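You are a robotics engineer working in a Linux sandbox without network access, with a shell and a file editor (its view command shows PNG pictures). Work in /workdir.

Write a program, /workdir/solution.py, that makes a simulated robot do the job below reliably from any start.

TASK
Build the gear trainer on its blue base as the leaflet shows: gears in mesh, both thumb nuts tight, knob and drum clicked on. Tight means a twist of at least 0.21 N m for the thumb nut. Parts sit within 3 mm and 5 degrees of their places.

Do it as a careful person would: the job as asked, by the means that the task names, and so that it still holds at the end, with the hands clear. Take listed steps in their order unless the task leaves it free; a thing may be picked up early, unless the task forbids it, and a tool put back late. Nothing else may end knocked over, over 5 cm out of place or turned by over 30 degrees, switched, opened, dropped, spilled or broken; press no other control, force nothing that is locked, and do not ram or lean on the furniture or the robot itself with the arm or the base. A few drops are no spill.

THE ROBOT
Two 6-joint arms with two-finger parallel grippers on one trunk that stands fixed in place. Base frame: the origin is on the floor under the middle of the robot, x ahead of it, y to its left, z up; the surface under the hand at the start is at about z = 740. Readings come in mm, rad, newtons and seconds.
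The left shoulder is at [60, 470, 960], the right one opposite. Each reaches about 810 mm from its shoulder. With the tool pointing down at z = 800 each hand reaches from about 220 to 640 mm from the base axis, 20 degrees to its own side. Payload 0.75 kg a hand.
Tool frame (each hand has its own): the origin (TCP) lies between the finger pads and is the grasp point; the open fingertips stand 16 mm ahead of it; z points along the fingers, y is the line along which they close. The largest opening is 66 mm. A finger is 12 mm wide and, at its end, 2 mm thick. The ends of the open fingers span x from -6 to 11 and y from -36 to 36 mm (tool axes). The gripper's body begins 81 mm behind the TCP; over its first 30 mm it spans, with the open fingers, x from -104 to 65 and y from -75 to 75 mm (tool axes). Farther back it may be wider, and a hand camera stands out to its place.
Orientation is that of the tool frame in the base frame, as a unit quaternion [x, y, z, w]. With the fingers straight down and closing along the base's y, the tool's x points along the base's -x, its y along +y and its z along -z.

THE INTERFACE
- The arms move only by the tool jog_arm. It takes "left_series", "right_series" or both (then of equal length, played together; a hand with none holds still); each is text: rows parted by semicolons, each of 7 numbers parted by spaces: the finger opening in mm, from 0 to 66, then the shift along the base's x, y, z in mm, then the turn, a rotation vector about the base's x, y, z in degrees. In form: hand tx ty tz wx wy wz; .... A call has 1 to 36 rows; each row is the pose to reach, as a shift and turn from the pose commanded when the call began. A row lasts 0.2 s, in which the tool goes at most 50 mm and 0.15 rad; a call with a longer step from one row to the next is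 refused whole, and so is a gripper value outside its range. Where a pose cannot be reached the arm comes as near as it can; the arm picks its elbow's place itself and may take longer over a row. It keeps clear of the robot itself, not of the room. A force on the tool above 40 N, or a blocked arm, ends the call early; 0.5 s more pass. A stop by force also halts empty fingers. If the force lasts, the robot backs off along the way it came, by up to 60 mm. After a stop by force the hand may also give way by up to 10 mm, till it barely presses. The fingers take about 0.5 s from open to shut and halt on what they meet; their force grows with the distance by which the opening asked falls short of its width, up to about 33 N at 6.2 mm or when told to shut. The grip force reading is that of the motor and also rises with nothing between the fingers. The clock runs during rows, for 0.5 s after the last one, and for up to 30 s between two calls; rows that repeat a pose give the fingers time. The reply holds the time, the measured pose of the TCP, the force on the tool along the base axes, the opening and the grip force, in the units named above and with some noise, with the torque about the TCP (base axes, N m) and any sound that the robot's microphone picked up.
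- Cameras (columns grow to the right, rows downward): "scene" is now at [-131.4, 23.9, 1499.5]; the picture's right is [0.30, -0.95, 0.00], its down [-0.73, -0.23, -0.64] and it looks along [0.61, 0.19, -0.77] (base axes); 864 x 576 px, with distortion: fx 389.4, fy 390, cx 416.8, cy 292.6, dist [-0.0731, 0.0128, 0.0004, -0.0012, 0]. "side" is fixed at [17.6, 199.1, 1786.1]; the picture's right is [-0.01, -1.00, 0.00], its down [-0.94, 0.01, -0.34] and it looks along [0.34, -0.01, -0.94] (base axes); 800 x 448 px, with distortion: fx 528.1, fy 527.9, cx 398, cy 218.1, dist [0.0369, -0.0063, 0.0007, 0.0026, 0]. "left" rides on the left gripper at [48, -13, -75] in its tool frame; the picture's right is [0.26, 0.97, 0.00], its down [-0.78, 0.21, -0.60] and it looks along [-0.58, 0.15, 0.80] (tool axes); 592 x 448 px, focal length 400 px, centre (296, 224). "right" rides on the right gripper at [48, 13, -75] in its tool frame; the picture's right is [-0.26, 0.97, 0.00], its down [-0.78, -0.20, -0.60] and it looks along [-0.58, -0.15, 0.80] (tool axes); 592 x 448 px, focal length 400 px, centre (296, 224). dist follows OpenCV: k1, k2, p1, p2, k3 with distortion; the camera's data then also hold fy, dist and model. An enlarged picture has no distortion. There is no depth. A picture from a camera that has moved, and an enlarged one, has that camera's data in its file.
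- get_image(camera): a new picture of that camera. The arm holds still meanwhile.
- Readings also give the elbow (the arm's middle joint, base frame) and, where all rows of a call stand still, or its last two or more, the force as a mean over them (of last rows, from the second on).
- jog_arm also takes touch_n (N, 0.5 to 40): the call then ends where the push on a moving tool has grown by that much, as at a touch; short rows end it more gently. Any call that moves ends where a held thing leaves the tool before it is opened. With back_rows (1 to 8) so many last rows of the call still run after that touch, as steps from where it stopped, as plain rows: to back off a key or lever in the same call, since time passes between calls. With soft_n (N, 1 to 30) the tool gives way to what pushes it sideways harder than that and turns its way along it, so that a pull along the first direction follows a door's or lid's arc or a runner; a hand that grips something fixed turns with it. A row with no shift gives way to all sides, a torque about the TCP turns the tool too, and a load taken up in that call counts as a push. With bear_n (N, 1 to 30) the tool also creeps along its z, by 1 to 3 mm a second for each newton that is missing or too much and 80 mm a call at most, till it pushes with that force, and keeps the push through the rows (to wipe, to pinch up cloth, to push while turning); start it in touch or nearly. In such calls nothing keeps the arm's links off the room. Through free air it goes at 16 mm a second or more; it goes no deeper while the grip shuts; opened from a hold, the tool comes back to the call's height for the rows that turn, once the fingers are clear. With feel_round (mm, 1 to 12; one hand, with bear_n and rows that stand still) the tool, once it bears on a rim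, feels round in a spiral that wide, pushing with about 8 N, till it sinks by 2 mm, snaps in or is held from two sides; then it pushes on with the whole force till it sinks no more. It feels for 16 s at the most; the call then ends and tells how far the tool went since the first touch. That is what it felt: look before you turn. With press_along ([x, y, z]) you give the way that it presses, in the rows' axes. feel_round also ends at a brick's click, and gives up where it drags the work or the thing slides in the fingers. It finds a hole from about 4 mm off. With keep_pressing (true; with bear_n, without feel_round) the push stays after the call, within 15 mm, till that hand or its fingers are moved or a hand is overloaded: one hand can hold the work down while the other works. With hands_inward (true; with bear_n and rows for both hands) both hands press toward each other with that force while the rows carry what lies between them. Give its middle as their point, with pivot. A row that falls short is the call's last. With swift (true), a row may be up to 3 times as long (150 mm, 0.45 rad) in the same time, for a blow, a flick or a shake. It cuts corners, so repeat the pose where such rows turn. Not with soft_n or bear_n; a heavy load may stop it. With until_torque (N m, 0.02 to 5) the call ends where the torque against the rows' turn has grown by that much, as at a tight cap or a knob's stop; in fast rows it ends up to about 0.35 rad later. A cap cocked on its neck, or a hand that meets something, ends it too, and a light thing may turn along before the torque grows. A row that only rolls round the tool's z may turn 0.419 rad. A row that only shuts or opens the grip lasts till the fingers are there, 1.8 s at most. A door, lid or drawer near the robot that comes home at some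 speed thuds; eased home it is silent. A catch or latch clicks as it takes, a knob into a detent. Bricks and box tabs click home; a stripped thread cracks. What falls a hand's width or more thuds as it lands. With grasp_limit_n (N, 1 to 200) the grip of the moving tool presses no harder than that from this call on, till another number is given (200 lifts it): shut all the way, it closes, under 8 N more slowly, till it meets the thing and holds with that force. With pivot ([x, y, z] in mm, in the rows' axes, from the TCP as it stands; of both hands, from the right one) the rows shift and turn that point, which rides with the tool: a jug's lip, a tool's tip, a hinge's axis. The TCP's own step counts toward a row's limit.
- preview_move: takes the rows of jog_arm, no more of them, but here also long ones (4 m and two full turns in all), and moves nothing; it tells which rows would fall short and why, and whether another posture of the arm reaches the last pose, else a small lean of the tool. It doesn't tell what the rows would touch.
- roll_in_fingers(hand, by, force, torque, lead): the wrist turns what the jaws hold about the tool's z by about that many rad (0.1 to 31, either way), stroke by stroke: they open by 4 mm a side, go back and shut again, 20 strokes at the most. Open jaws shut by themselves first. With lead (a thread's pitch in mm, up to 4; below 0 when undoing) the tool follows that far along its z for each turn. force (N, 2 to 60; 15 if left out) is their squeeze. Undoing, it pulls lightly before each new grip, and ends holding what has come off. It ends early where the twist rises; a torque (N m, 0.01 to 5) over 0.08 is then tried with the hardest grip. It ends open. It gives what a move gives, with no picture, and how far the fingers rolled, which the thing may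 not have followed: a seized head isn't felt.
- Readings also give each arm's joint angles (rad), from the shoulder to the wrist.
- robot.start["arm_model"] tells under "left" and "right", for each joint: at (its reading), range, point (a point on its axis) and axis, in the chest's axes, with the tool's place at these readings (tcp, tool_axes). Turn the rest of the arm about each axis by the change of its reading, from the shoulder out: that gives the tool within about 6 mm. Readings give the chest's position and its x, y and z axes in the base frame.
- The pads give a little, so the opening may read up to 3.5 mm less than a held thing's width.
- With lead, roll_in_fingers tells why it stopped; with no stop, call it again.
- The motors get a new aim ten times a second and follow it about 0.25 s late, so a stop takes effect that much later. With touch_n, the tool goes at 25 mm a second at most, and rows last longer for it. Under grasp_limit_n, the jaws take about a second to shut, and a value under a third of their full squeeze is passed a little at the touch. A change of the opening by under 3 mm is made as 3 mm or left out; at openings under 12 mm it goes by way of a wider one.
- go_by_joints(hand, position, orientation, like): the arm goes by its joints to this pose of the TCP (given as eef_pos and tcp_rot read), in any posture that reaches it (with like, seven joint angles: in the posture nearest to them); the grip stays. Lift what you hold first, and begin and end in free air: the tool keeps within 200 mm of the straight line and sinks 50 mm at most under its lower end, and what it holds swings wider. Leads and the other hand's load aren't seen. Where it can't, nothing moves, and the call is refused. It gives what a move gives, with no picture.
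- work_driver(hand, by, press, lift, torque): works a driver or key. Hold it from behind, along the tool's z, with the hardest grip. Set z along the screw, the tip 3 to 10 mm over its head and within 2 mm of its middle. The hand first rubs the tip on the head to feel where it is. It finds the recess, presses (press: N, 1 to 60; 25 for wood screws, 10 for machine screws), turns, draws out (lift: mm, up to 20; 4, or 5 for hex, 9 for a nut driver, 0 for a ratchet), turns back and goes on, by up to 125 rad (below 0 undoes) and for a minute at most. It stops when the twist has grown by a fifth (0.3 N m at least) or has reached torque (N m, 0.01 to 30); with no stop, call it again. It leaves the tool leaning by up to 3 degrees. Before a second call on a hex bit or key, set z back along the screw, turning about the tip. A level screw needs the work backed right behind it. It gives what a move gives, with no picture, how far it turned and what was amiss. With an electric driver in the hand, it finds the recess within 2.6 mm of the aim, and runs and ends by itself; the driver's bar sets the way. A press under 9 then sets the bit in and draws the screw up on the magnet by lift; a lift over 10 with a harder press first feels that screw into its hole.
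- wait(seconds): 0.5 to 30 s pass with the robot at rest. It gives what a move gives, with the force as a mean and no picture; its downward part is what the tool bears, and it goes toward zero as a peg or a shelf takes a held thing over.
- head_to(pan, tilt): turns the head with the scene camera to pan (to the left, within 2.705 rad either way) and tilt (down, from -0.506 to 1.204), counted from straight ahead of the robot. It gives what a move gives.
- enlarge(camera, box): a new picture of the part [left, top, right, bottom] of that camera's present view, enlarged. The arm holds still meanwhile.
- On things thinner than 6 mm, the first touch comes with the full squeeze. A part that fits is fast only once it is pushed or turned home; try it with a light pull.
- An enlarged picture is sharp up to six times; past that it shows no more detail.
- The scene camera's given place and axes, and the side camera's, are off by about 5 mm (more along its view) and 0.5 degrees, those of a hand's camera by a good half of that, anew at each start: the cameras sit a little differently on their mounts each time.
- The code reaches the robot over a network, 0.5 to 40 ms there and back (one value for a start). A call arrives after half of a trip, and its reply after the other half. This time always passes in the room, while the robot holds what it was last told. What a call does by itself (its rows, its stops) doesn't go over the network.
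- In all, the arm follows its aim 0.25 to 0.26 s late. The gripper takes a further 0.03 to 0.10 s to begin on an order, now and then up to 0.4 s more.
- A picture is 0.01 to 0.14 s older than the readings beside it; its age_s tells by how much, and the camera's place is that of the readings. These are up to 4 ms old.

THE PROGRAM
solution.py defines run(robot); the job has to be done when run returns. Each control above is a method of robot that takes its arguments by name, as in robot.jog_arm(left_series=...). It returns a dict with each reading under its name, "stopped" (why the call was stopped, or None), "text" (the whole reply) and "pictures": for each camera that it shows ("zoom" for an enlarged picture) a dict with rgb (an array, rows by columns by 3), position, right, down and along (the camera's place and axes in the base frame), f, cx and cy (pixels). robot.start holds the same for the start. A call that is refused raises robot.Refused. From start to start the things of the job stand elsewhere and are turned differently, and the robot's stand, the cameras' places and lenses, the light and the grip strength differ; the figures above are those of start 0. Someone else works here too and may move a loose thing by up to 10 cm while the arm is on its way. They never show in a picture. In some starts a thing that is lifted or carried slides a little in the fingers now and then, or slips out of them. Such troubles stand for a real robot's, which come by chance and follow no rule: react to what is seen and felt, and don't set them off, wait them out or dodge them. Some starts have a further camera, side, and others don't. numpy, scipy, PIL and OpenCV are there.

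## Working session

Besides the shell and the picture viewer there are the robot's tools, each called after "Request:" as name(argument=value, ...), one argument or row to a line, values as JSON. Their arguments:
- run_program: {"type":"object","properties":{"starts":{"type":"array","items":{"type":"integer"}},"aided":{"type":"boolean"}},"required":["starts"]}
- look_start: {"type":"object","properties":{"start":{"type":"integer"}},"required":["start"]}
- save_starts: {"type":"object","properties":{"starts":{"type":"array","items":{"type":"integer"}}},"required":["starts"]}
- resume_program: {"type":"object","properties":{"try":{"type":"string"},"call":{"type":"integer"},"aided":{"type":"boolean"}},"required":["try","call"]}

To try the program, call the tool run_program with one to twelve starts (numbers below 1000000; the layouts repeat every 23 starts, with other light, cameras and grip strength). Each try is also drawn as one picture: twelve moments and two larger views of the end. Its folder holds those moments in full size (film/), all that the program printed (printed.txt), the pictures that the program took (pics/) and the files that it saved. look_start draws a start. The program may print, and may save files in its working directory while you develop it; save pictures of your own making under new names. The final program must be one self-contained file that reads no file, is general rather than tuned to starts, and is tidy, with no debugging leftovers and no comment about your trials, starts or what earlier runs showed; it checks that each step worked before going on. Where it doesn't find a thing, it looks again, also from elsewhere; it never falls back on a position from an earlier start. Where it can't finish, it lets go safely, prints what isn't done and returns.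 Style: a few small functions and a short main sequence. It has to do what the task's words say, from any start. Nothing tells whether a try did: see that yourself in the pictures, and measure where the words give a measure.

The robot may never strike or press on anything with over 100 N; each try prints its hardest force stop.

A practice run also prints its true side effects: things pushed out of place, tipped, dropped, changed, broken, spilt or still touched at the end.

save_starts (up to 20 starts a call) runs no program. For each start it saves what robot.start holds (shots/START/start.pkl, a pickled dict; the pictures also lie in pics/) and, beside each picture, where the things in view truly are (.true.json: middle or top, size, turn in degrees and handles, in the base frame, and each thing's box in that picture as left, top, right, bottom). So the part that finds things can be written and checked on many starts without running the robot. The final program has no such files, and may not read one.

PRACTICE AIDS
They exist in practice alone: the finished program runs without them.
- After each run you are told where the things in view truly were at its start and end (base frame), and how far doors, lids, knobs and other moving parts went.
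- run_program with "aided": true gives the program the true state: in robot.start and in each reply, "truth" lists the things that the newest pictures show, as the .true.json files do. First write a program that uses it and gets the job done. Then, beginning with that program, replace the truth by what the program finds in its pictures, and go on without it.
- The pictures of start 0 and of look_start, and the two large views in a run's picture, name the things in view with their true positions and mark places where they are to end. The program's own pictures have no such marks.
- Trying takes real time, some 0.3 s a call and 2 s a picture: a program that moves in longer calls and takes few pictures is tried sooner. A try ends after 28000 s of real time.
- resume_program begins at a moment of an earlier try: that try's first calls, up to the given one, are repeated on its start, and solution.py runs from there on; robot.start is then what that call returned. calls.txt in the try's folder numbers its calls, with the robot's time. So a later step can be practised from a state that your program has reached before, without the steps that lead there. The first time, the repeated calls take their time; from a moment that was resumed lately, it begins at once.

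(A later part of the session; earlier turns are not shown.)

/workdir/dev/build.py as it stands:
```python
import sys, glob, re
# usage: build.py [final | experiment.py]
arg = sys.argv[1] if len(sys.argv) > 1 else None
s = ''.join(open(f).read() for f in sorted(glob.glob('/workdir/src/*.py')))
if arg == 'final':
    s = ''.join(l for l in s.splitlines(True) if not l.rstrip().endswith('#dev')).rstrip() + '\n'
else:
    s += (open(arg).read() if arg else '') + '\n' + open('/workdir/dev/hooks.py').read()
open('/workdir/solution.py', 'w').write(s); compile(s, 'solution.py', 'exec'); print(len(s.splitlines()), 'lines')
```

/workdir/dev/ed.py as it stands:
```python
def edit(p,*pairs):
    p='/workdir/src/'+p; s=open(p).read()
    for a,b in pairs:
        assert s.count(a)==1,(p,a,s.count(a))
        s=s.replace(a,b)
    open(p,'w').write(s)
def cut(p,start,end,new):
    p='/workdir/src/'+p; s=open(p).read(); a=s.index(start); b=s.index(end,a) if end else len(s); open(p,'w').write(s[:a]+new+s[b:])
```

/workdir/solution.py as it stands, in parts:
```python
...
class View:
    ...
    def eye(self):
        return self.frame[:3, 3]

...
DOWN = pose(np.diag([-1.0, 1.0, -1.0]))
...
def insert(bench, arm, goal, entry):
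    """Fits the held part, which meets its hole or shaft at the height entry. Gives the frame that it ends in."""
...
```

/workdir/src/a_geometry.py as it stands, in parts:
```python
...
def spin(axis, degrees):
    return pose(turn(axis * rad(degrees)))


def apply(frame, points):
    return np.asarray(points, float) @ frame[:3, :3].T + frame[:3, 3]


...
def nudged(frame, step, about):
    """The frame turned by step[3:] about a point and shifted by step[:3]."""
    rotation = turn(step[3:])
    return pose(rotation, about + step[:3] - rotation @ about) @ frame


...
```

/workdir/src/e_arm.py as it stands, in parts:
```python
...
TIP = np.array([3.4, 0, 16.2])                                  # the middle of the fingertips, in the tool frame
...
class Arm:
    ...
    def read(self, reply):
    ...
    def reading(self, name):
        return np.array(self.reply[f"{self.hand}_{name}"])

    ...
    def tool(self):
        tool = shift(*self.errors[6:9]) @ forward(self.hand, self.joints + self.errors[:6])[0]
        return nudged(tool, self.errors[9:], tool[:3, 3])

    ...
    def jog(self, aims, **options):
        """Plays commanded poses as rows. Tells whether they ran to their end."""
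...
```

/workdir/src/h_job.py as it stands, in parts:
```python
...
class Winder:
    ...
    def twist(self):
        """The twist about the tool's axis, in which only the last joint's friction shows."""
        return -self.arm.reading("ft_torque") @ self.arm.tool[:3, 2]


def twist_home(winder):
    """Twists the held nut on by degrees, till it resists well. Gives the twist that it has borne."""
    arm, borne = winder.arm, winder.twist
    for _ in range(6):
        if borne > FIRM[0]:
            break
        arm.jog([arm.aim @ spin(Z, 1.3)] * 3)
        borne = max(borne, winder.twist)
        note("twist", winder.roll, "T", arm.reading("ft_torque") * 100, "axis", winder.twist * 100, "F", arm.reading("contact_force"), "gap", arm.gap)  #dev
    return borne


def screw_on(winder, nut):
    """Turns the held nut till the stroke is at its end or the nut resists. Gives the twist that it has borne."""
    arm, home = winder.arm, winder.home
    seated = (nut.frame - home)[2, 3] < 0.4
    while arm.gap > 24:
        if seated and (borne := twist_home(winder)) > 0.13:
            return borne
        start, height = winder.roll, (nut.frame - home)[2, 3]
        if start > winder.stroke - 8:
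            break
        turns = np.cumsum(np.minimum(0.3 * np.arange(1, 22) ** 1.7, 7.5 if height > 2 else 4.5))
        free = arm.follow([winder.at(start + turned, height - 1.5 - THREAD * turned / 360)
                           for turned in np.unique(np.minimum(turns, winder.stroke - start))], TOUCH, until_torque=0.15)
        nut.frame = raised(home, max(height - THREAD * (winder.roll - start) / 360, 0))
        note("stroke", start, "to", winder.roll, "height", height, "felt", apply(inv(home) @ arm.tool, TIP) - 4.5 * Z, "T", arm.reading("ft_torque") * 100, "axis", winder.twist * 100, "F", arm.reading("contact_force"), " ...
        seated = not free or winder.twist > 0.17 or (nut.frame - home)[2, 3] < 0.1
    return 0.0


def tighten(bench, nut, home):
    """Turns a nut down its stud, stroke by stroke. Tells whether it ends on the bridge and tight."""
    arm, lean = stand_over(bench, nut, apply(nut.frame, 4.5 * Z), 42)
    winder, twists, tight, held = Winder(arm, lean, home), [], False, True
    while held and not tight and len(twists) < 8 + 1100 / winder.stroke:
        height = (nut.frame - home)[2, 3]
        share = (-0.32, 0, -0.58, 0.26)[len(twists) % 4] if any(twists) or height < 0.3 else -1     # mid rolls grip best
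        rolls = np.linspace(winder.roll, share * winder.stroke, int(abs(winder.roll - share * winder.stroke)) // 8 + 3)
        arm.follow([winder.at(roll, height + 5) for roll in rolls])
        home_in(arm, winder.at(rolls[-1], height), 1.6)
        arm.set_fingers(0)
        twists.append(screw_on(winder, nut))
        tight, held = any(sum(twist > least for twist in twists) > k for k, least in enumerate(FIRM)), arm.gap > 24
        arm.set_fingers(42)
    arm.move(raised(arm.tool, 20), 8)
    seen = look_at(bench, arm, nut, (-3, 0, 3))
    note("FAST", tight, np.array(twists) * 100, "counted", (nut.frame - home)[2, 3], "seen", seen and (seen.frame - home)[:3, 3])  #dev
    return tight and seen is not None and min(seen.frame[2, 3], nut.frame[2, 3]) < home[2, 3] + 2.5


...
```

View /workdir/runs/042_start41/film.png

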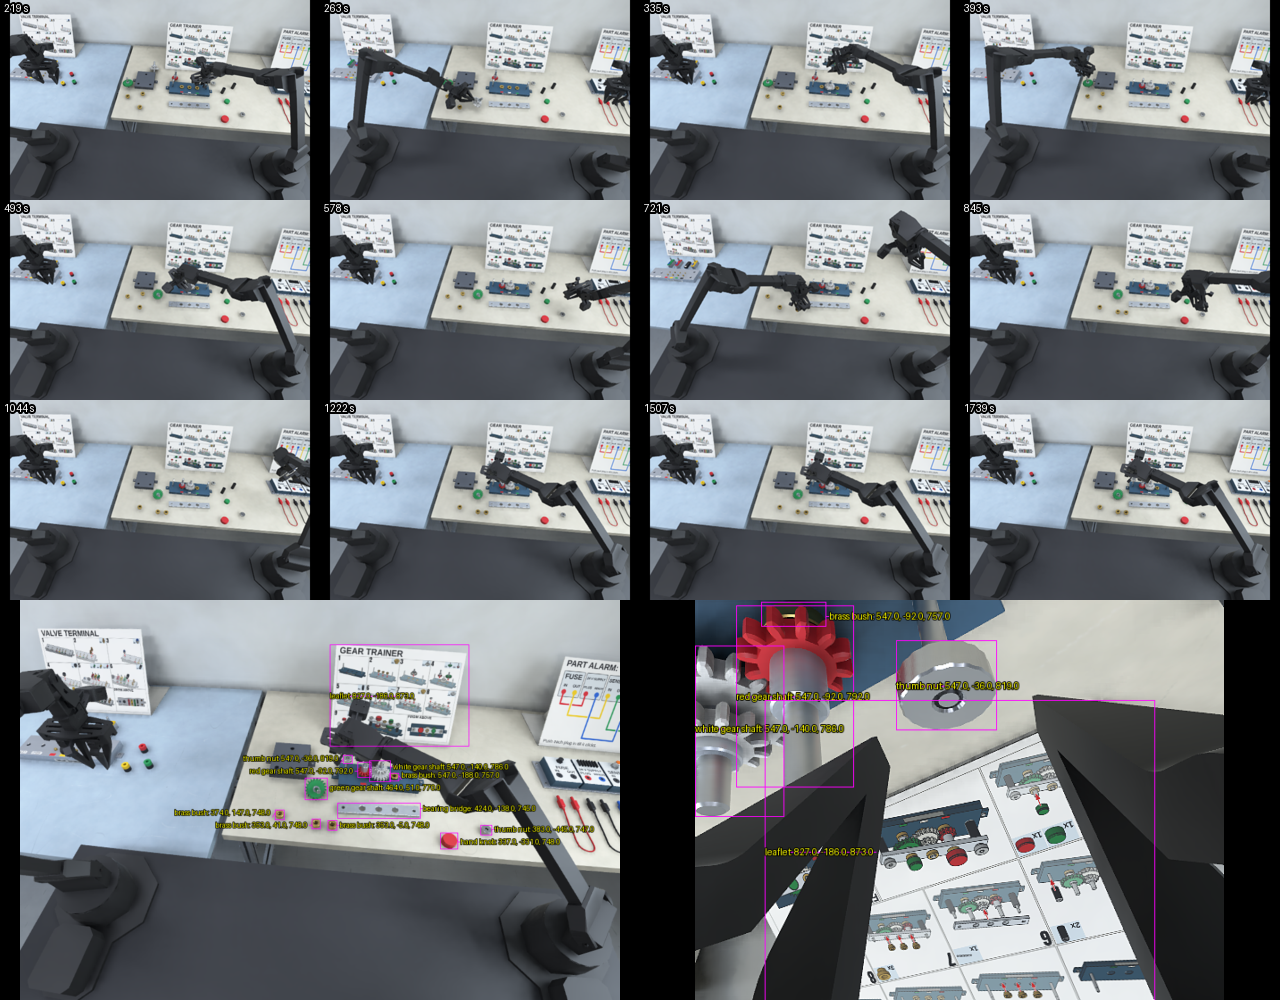

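```bash
cd /workdir; grep -E "PROBE|stroke|FAST|TROUBLE|CRASH|CHECKPOINT|TEXT|over " runs/042_start41/log.txt | cut -c1-260 | head -90; cat runs/042_start41/printed.txt | head; sed -n '530,540p' runs/042_start41/calls.txt; sed -n '530,540p' runs/041_start41/calls.txt; wc -l runs/04[012]*/calls.txt
```

```text
c0 t0 CHECKPOINT 12 cpu 0.28
c1 t1054 TEXT right hand out of reach, approached as far as the arm can: row 2 (row 2: joint 5 at its end (1 is at the shoulder); short by 12.0 mm and 0.0 rad)
c1 t1054 TROUBLE the right arm was stopped on its way
c1 t1054 CHECKPOINT 12 cpu 0.67
c10 t1073 TROUBLE the thumb nut can't be put down in this grip
c10 t1073 CHECKPOINT 12 cpu 1.89
c27 t1103 TROUBLE the thumb nut can't be put down in this grip
c27 t1103 CHECKPOINT 12 cpu 3.93
c54 t1149 over thumb nut right 22 64.08
c68 t1173 PROBE h7.50 stops0 roll -49.82 -> -42.30 axis [ 2.5  9.3  2.6  3.6 -0.1 -0.1  0.2] Tz [-3. 19. 19. 19. 18. 19. 17.] F [10.8  6.   8.2]
c69 t1179 stroke -42.30 to 39.47 height 7.19 T [ -3. -15.  12.] axis 13.02 F [-17.  -18.3   2.7] gap 26.90 free True
c79 t1194 PROBE h7.19 stops0 roll -35.26 -> -27.40 axis [ -4.1  -4.3   0.9  -5.4  -2.8 -12.4  -2.3] Tz [-13.  10.  12.   9.   9.   6.  10.] F [12.5  7.8  6.3]
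c80 t1200 stroke -27.40 to 53.63 height 6.88 T [ 7.  0. 19.] axis 12.33 F [-10.  -13.3   0.5] gap 26.50 free True
c90 t1215 PROBE h6.88 stops0 roll -18.06 -> -10.48 axis [-4.   1.2  4.5  5.1  5.9  0.9 -2.5] Tz [-5.  5. -3.  8.  9.  8. -1.] F [-14.3 -12.2   1. ]
c91 t1222 stroke -10.48 to 54.62 height 6.63 T [ 3.  4. 10.] axis 7.14 F [-3.  -4.1  3.3] gap 26.90 free True
c102 t1237 PROBE h6.63 stops0 roll -0.27 -> 7.12 axis [ 0.3  3.6  3.   1.6 -1.9 -0.6 -0.7] Tz [ 0.  6.  5.  5. -1.  2.  4.] F [-7.4 -6.8 -6.6]
c103 t1241 stroke 7.12 to 53.52 height 6.44 T [10.  1. 21.] axis 12.51 F [-11.5 -13.6   2.5] gap 26.50 free True
c113 t1256 PROBE h6.44 stops0 roll -49.83 -> -42.47 axis [ -1.4   4.5  -1.2  -8.6  -9.  -12.1  -1.3] Tz [-15.  20.  19.  14.  14.  14.  18.] F [11.2  5.5  6.5]
c114 t1262 stroke -42.47 to 39.62 height 6.13 T [-48.  27.  -4.] axis 15.53 F [3.7 5.2 7. ] gap 26.90 free True
c125 t1278 PROBE h6.13 stops0 roll -35.11 -> -26.97 axis [  3.1  -0.6  -5.4  -7.5  -5.9  -3.7 -13.6] Tz [-2. 10. 10.  9.  9. 10. 10.] F [11.6  8.6  6. ]
c126 t1286 stroke -26.97 to 53.89 height 5.82 T [ 9.  0. 18.] axis 10.50 F [-11.8 -14.6   0.5] gap 26.50 free True
c137 t1302 PROBE h5.82 stops0 roll -17.80 -> -9.92 axis [-3.2  1.6 -5.7 -5.9 -8.  -6.7 -3.4] Tz [2. 1. 8. 6. 5. 6. 7.] F [22.9 19.3  1. ]
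c138 t1309 stroke -9.92 to 54.48 height 5.57 T [ 20. -12.  22.] axis 7.50 F [-13.9 -16.8   3.1] gap 26.70 free True
c149 t1325 PROBE h5.57 stops0 roll 0.08 -> 7.63 axis [-9.5 -1.1 -7.4 -4.1 -5.1 -2.7  0.9] Tz [-3.  4.  1.  4.  0.  3.  5.] F [ 9.1  7.4 -2.5]
c150 t1330 stroke 7.63 to 54.15 height 5.38 T [17.  2. 17.] axis 5.68 F [-15.6 -17.5   3.5] gap 26.40 free True
c160 t1346 PROBE h5.38 stops0 roll -49.78 -> -42.53 axis [ 4.7 -8.1 -3.1 -5.1 -2.3 -2.9 -3. ] Tz [14. 14. 18. 15. 16. 15. 16.] F [21.4 13.4 -0.2]
c161 t1352 stroke -42.53 to 39.45 height 5.07 T [  7. -10.  12.] axis 8.44 F [-17.  -17.4   3.6] gap 27.00 free True
c173 t1369 PROBE h5.07 stops0 roll -34.76 -> -27.19 axis [ 4.7 -0.2 -3.  -3.6 -8.4 -2.7 -7.4] Tz [-6. 10. 10. 11.  7. 11.  9.] F [14.8 10.3  4.5]
c174 t1377 stroke -27.19 to 53.96 height 4.77 T [ 7.  1. 24.] axis 16.70 F [-10.1 -13.8  -0.6] gap 26.40 free True
c184 t1391 PROBE h4.77 stops0 roll -18.17 -> -10.78 axis [-5.7 -1.2  0.5  0.9  5.3 -6.9 -0.8] Tz [-4.  5.  4.  5.  9. -4.  5.] F [-0.3 -0.5  5.6]
c185 t1398 stroke -10.78 to 54.32 height 4.51 T [ 23. -13.  15.] axis 0.04 F [ -9.2 -11.9   1.7] gap 26.90 free True
c196 t1413 PROBE h4.51 stops0 roll -0.17 -> 7.14 axis [ 2.4 -1.  -5.6 -3.  -7.1 -0.2  7.3] Tz [-1.  6.  0.  5.  0.  6.  7.] F [ 3.7  3.1 -5.2]
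c197 t1418 stroke 7.14 to 53.77 height 4.33 T [ 6.  9. 19.] axis 13.39 F [-11.6 -13.1   1.4] gap 26.40 free True
c208 t1435 PROBE h4.33 stops0 roll -49.94 -> -42.04 axis [ 6.8  6.4  6.3 -3.1 -4.9 -2.4 -5.8] Tz [14. -3. 19. 18. 19. 19. 14.] F [13.3  8.1  6.8]
c209 t1441 stroke -42.04 to 39.57 height 4.02 T [ -6. -22.  20.] axis 22.02 F [-11.8 -14.2   1.5] gap 27.00 free True
c219 t1456 PROBE h4.02 stops0 roll -34.91 -> -27.35 axis [ -0.9   4.9  -7.3  -4.1  -6.3 -10.6  -7.4] Tz [ 5. 13. 11. 10. -2. -5.  3.] F [-3.3 -4.4  5.2]
c220 t1463 stroke -27.35 to 53.82 height 3.71 T [ 5.  3. 20.] axis 14.49 F [-12.9 -15.2   2.6] gap 26.50 free True
c232 t1480 PROBE h3.71 stops0 roll -18.05 -> -10.48 axis [ 0.6  3.5  3.5  4.  -0.1  0.9 -1. ] Tz [-4.  7.  8.  7.  4.  4.  2.] F [16.4 13.4  0.3]
c233 t1487 stroke -10.48 to 54.53 height 3.46 T [ 13. -11.  18.] axis 7.83 F [-13.5 -16.8   4. ] gap 26.70 free True
c244 t1502 PROBE h3.46 stops0 roll -0.18 -> 7.41 axis [-0.1  4.2  7.6  3.8 -5.1 -5.8 -5.7] Tz [-6.  3.  7.  5.  4.  3.  3.] F [-2.3 -2.  -4.9]
c245 t1507 stroke 7.41 to 53.80 height 3.27 T [ 8. -1. 18.] axis 10.98 F [-13.9 -17.1   3.7] gap 26.40 free True
c256 t1524 PROBE h3.27 stops0 roll -49.86 -> -42.36 axis [-12.3  -0.1  -2.9  -6.5 -10.2  -8.3 -11.2] Tz [-3. 17. 16. 14. 13. 14. 12.] F [23.4 16.2 -0.6]
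c257 t1530 stroke -42.36 to 39.55 height 2.96 T [-8. -3.  8.] axis 10.87 F [-3.5 -4.8  5.2] gap 26.90 free True
c268 t1546 PROBE h2.96 stops0 roll -35.25 -> -26.70 axis [  1.5  -4.5   1.6  -8.6  -6.4 -12.1 -17.1] Tz [10.  8. 11. 11.  2.  8.  4.] F [22.9 18.5 -1.1]
c269 t1553 stroke -26.70 to 54.18 height 2.65 T [15. -4. 15.] axis 4.69 F [-14.2 -17.7   2.3] gap 26.40 free True
c282 t1571 PROBE h2.65 stops0 roll -18.03 -> -10.35 axis [-2.8  3.5 -1.2 -0.8  2.4 -2.8 -2.3] Tz [-2. 10.  7.  1.  4.  2.  4.] F [0.4 1.  4.1]
c283 t1579 stroke -10.35 to 54.20 height 2.40 T [26. -9. 18.] axis 1.17 F [-13.7 -15.2   0.3] gap 26.90 free True
c293 t1593 PROBE h2.40 stops0 roll 0.10 -> 7.44 axis [4.8 6.2 5.6 6.3 8.8 4.1 0.7] Tz [2. 3. 2. 5. 4. 2. 2.] F [1.5 1.5 5.8]
c294 t1597 stroke 7.44 to 54.29 height 2.21 T [11.  6. 21.] axis 12.42 F [-11.2 -14.   -0.8] gap 26.50 free True
c307 t1616 PROBE h2.21 stops0 roll -49.97 -> -41.89 axis [ 6.1  7.1  2.3 -4.6 -2.5 -0.3 -5.5] Tz [-7. 20. 20. 14. 14. 17. -3.] F [1.5 0.7 5.8]
c308 t1621 stroke -41.89 to 40.49 height 1.89 T [ 20. -17.  13.] axis 4.08 F [-16.6 -17.    2.6] gap 27.00 free True
c323 t1642 PROBE h1.89 stops0 roll -34.96 -> -27.10 axis [ -4.7  -3.8  -4.8  -9.7  -0.7  -0.5 -12.6] Tz [-7.  9.  9.  8. 10. 12. -6.] F [ 0.  -0.4  4. ]
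c324 t1646 stroke -27.10 to 53.91 height 1.59 T [-37.  32.  -5.] axis 16.74 F [3.7 4.4 3. ] gap 26.50 free True
c336 t1663 PROBE h1.59 stops0 roll -17.88 -> -11.12 axis [-6.1  0.3  0.7  2.9  4.   0.6  3.1] Tz [ 6.  6.  4.  3. 11.  1.  6.] F [11.2  9.4 -0.3]
c337 t1670 stroke -11.12 to 53.88 height 1.34 T [16. -4. 18.] axis 6.67 F [-4.9 -5.7  3.5] gap 26.90 free True
c348 t1685 PROBE h1.34 stops0 roll -0.33 -> 6.73 axis [ 3.1  6.9  0.8 -0.2  8.  10.5  3.7] Tz [-1.  5.  7. -1.  7.  8.  2.] F [-11.8 -10.2   0.6]
c349 t1690 stroke 6.73 to 54.13 height 1.15 T [ 1. 14. 19.] axis 16.41 F [-4.7 -7.   1.1] gap 26.50 free True
c359 t1706 PROBE h1.15 stops0 roll -49.95 -> -42.56 axis [-4.5 -3.4 -7.  -2.8 -8.4 -7.9 -6.5] Tz [10. 17. 17. 17. 13. 15. 14.] F [22.6 14.5 -0.4]
c360 t1714 stroke -42.56 to 39.43 height 0.84 T [-4.  9.  6.] axis 6.55 F [-3.9 -3.5  6.7] gap 27.00 free True
c370 t1729 PROBE h0.84 stops0 roll -34.97 -> -27.33 axis [ 1.9 -1.1  1.4 -1.2  0.7 -2.  -1.6] Tz [-9. 10. 13. 11.  9. 11.  9.] F [11.   6.5  8.3]
c371 t1736 stroke -27.33 to 54.10 height 0.53 T [ 8.  6. 20.] axis 13.10 F [-13.7 -17.1   2.7] gap 26.50 free True
c374 t1739 FAST counted 0.53 seen [0.  0.3 1.6]
c374 t1739 CRASH Traceback (most recent call last):
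Trying again: the right arm was stopped on its way
Trying again: the thumb nut can't be put down in this grip
Trying again: the thumb nut can't be put down in this grip
CRASH
530 1047.2 s jog_arm
531 1048.4 s jog_arm
532 1049.5 s jog_arm
533 1051.7 s jog_arm
534 1052.5 s jog_arm
535 1052.5 s get_image
536 1053.8 s jog_arm
537 1059.8 s jog_arm
538 1064.7 s jog_arm
539 1065.5 s jog_arm
540 1065.5 s get_image
530 1123.8 s jog_arm
531 1124.9 s jog_arm
532 1126.0 s jog_arm
533 1128.2 s jog_arm
534 1129.8 s jog_arm
535 1129.8 s get_image
536 1135.1 s jog_arm
537 1135.8 s jog_arm
538 1135.9 s get_image
539 1138.8 s jog_arm
540 1140.0 s jog_arm
  107 runs/040_start41/calls.txt
  746 runs/041_start41/calls.txt
  909 runs/042_start41/calls.txt
 1762 total
```

```bash
cd /workdir; cat > /tmp/e1.py <<'EOF'
exec(open('/workdir/dev/ed.py').read())
edit('h_job.py',
('''        return -self.arm.reading("ft_torque") @ self.arm.tool[:3, 2]
''', '''        return -self.arm.reading("ft_torque") @ self.arm.tool[:3, 2]

    @property
    def feels_true(self):
        """Whether that twist is the nut's: late in a leaning hand's stroke, the strain on the fingers adds to it."""
        return self.lean <= 6 or self.roll < 20
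'''),
('''        arm.jog([arm.aim @ spin(Z, 1.3)] * 3)
''', '''        arm.jog([nudged(arm.aim, np.r_[0, 0, 0, rad(-1.3) * Z], apply(arm.aim, TIP[2] * Z))] * 3)
'''),
('''    while arm.gap > 24:
        if seated and''', '''    while arm.gap > 24 and (winder.feels_true or not seated):
        if seated and'''),
('''min(seen.frame[2, 3], nut.frame[2, 3]) < home[2, 3] + 2.5''', '''min(seen.frame[2, 3], nut.frame[2, 3]) < home[2, 3] + 1.5'''),
)
EOF
python /tmp/e1.py; sed -n 55,115p src/h_job.py | cut -c1-170; python dev/build.py
```

```text
        """The twist about the tool's axis, in which only the last joint's friction shows."""
        return -self.arm.reading("ft_torque") @ self.arm.tool[:3, 2]

    @property
    def feels_true(self):
        """Whether that twist is the nut's: late in a leaning hand's stroke, the strain on the fingers adds to it."""
        return self.lean <= 6 or self.roll < 20


def twist_home(winder):
    """Twists the held nut on by degrees, till it resists well. Gives the twist that it has borne."""
    arm, borne = winder.arm, winder.twist
    for _ in range(6):
        if borne > FIRM[0]:
            break
        arm.jog([nudged(arm.aim, np.r_[0, 0, 0, rad(-1.3) * Z], apply(arm.aim, TIP[2] * Z))] * 3)
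        borne = max(borne, winder.twist)
        note("twist", winder.roll, "T", arm.reading("ft_torque") * 100, "axis", winder.twist * 100, "F", arm.reading("contact_force"), "gap", arm.gap)  #dev
    return borne


def screw_on(winder, nut):
    """Turns the held nut till the stroke is at its end or the nut resists. Gives the twist that it has borne."""
    arm, home = winder.arm, winder.home
    seated = (nut.frame - home)[2, 3] < 0.4
    while arm.gap > 24 and (winder.feels_true or not seated):
        if seated and (borne := twist_home(winder)) > 0.13:
            return borne
        start, height = winder.roll, (nut.frame - home)[2, 3]
        if start > winder.stroke - 8:
            break
        turns = np.cumsum(np.minimum(0.3 * np.arange(1, 22) ** 1.7, 7.5 if height > 2 else 4.5))
        free = arm.follow([winder.at(start + turned, height - 1.5 - THREAD * turned / 360)
                           for turned in np.unique(np.minimum(turns, winder.stroke - start))], TOUCH, until_torque=0.15)
        nut.frame = raised(home, max(height - THREAD * (winder.roll - start) / 360, 0))
        note("stroke", start, "to", winder.roll, "height", height, "felt", apply(inv(home) @ arm.tool, TIP) - 4.5 * Z, "T", arm.reading("ft_torque") * 100, "axis", winder
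        seated = not free or winder.twist > 0.17 or (nut.frame - home)[2, 3] < 0.1
    return 0.0


def tighten(bench, nut, home):
    """Turns a nut down its stud, stroke by stroke. Tells whether it ends on the bridge and tight."""
    arm, lean = stand_over(bench, nut, apply(nut.frame, 4.5 * Z), 42)
    winder, twists, tight, held = Winder(arm, lean, home), [], False, True
    while held and not tight and len(twists) < 8 + 1100 / winder.stroke:
        height = (nut.frame - home)[2, 3]
        share = (-0.32, 0, -0.58, 0.26)[len(twists) % 4] if any(twists) or height < 0.3 else -1     # mid rolls grip best
        rolls = np.linspace(winder.roll, share * winder.stroke, int(abs(winder.roll - share * winder.stroke)) // 8 + 3)
        arm.follow([winder.at(roll, height + 5) for roll in rolls])
        home_in(arm, winder.at(rolls[-1], height), 1.6)
        arm.set_fingers(0)
        twists.append(screw_on(winder, nut))
        tight, held = any(sum(twist > least for twist in twists) > k for k, least in enumerate(FIRM)), arm.gap > 24
        arm.set_fingers(42)
    arm.move(raised(arm.tool, 20), 8)
    seen = look_at(bench, arm, nut, (-3, 0, 3))
    note("FAST", tight, np.array(twists) * 100, "counted", (nut.frame - home)[2, 3], "seen", seen and (seen.frame - home)[:3, 3])  #dev
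    return tight and seen is not None and min(seen.frame[2, 3], nut.frame[2, 3]) < home[2, 3] + 1.5


def click_on(bench, cap, home):
2007 lines
```

```bash
cd /workdir; cat > /tmp/e1.py <<'EOF'
exec(open('/workdir/dev/ed.py').read())
edit('h_job.py',
('''    arm, borne = winder.arm, winder.twist
''', '''    arm, borne = winder.arm, winder.twist
    about_stud = nudged(np.eye(4), np.r_[0, 0, 0, rad(-1.3) * arm.tool[2, :3]], TIP * Z)
'''),
('''        arm.jog([nudged(arm.aim, np.r_[0, 0, 0, rad(-1.3) * Z], apply(arm.aim, TIP[2] * Z))] * 3)
''', '''        arm.jog([arm.aim @ about_stud] * 3)
'''),
)
EOF
python /tmp/e1.py; python dev/build.py; cp -r src old/src_043; python - <<'EOF'
import sys; sys.path.insert(0,'/workdir')
import solution as s, numpy as np
print(s.nudged(np.eye(4), np.r_[0,0,0, s.rad(-1.3)*s.DOWN[2,:3]], s.TIP*s.Z) - s.spin(s.Z,1.3))
EOF
```

```text
2008 lines
[[0. 0. 0. 0.]
 [0. 0. 0. 0.]
 [0. 0. 0. 0.]
 [0. 0. 0. 0.]]
```

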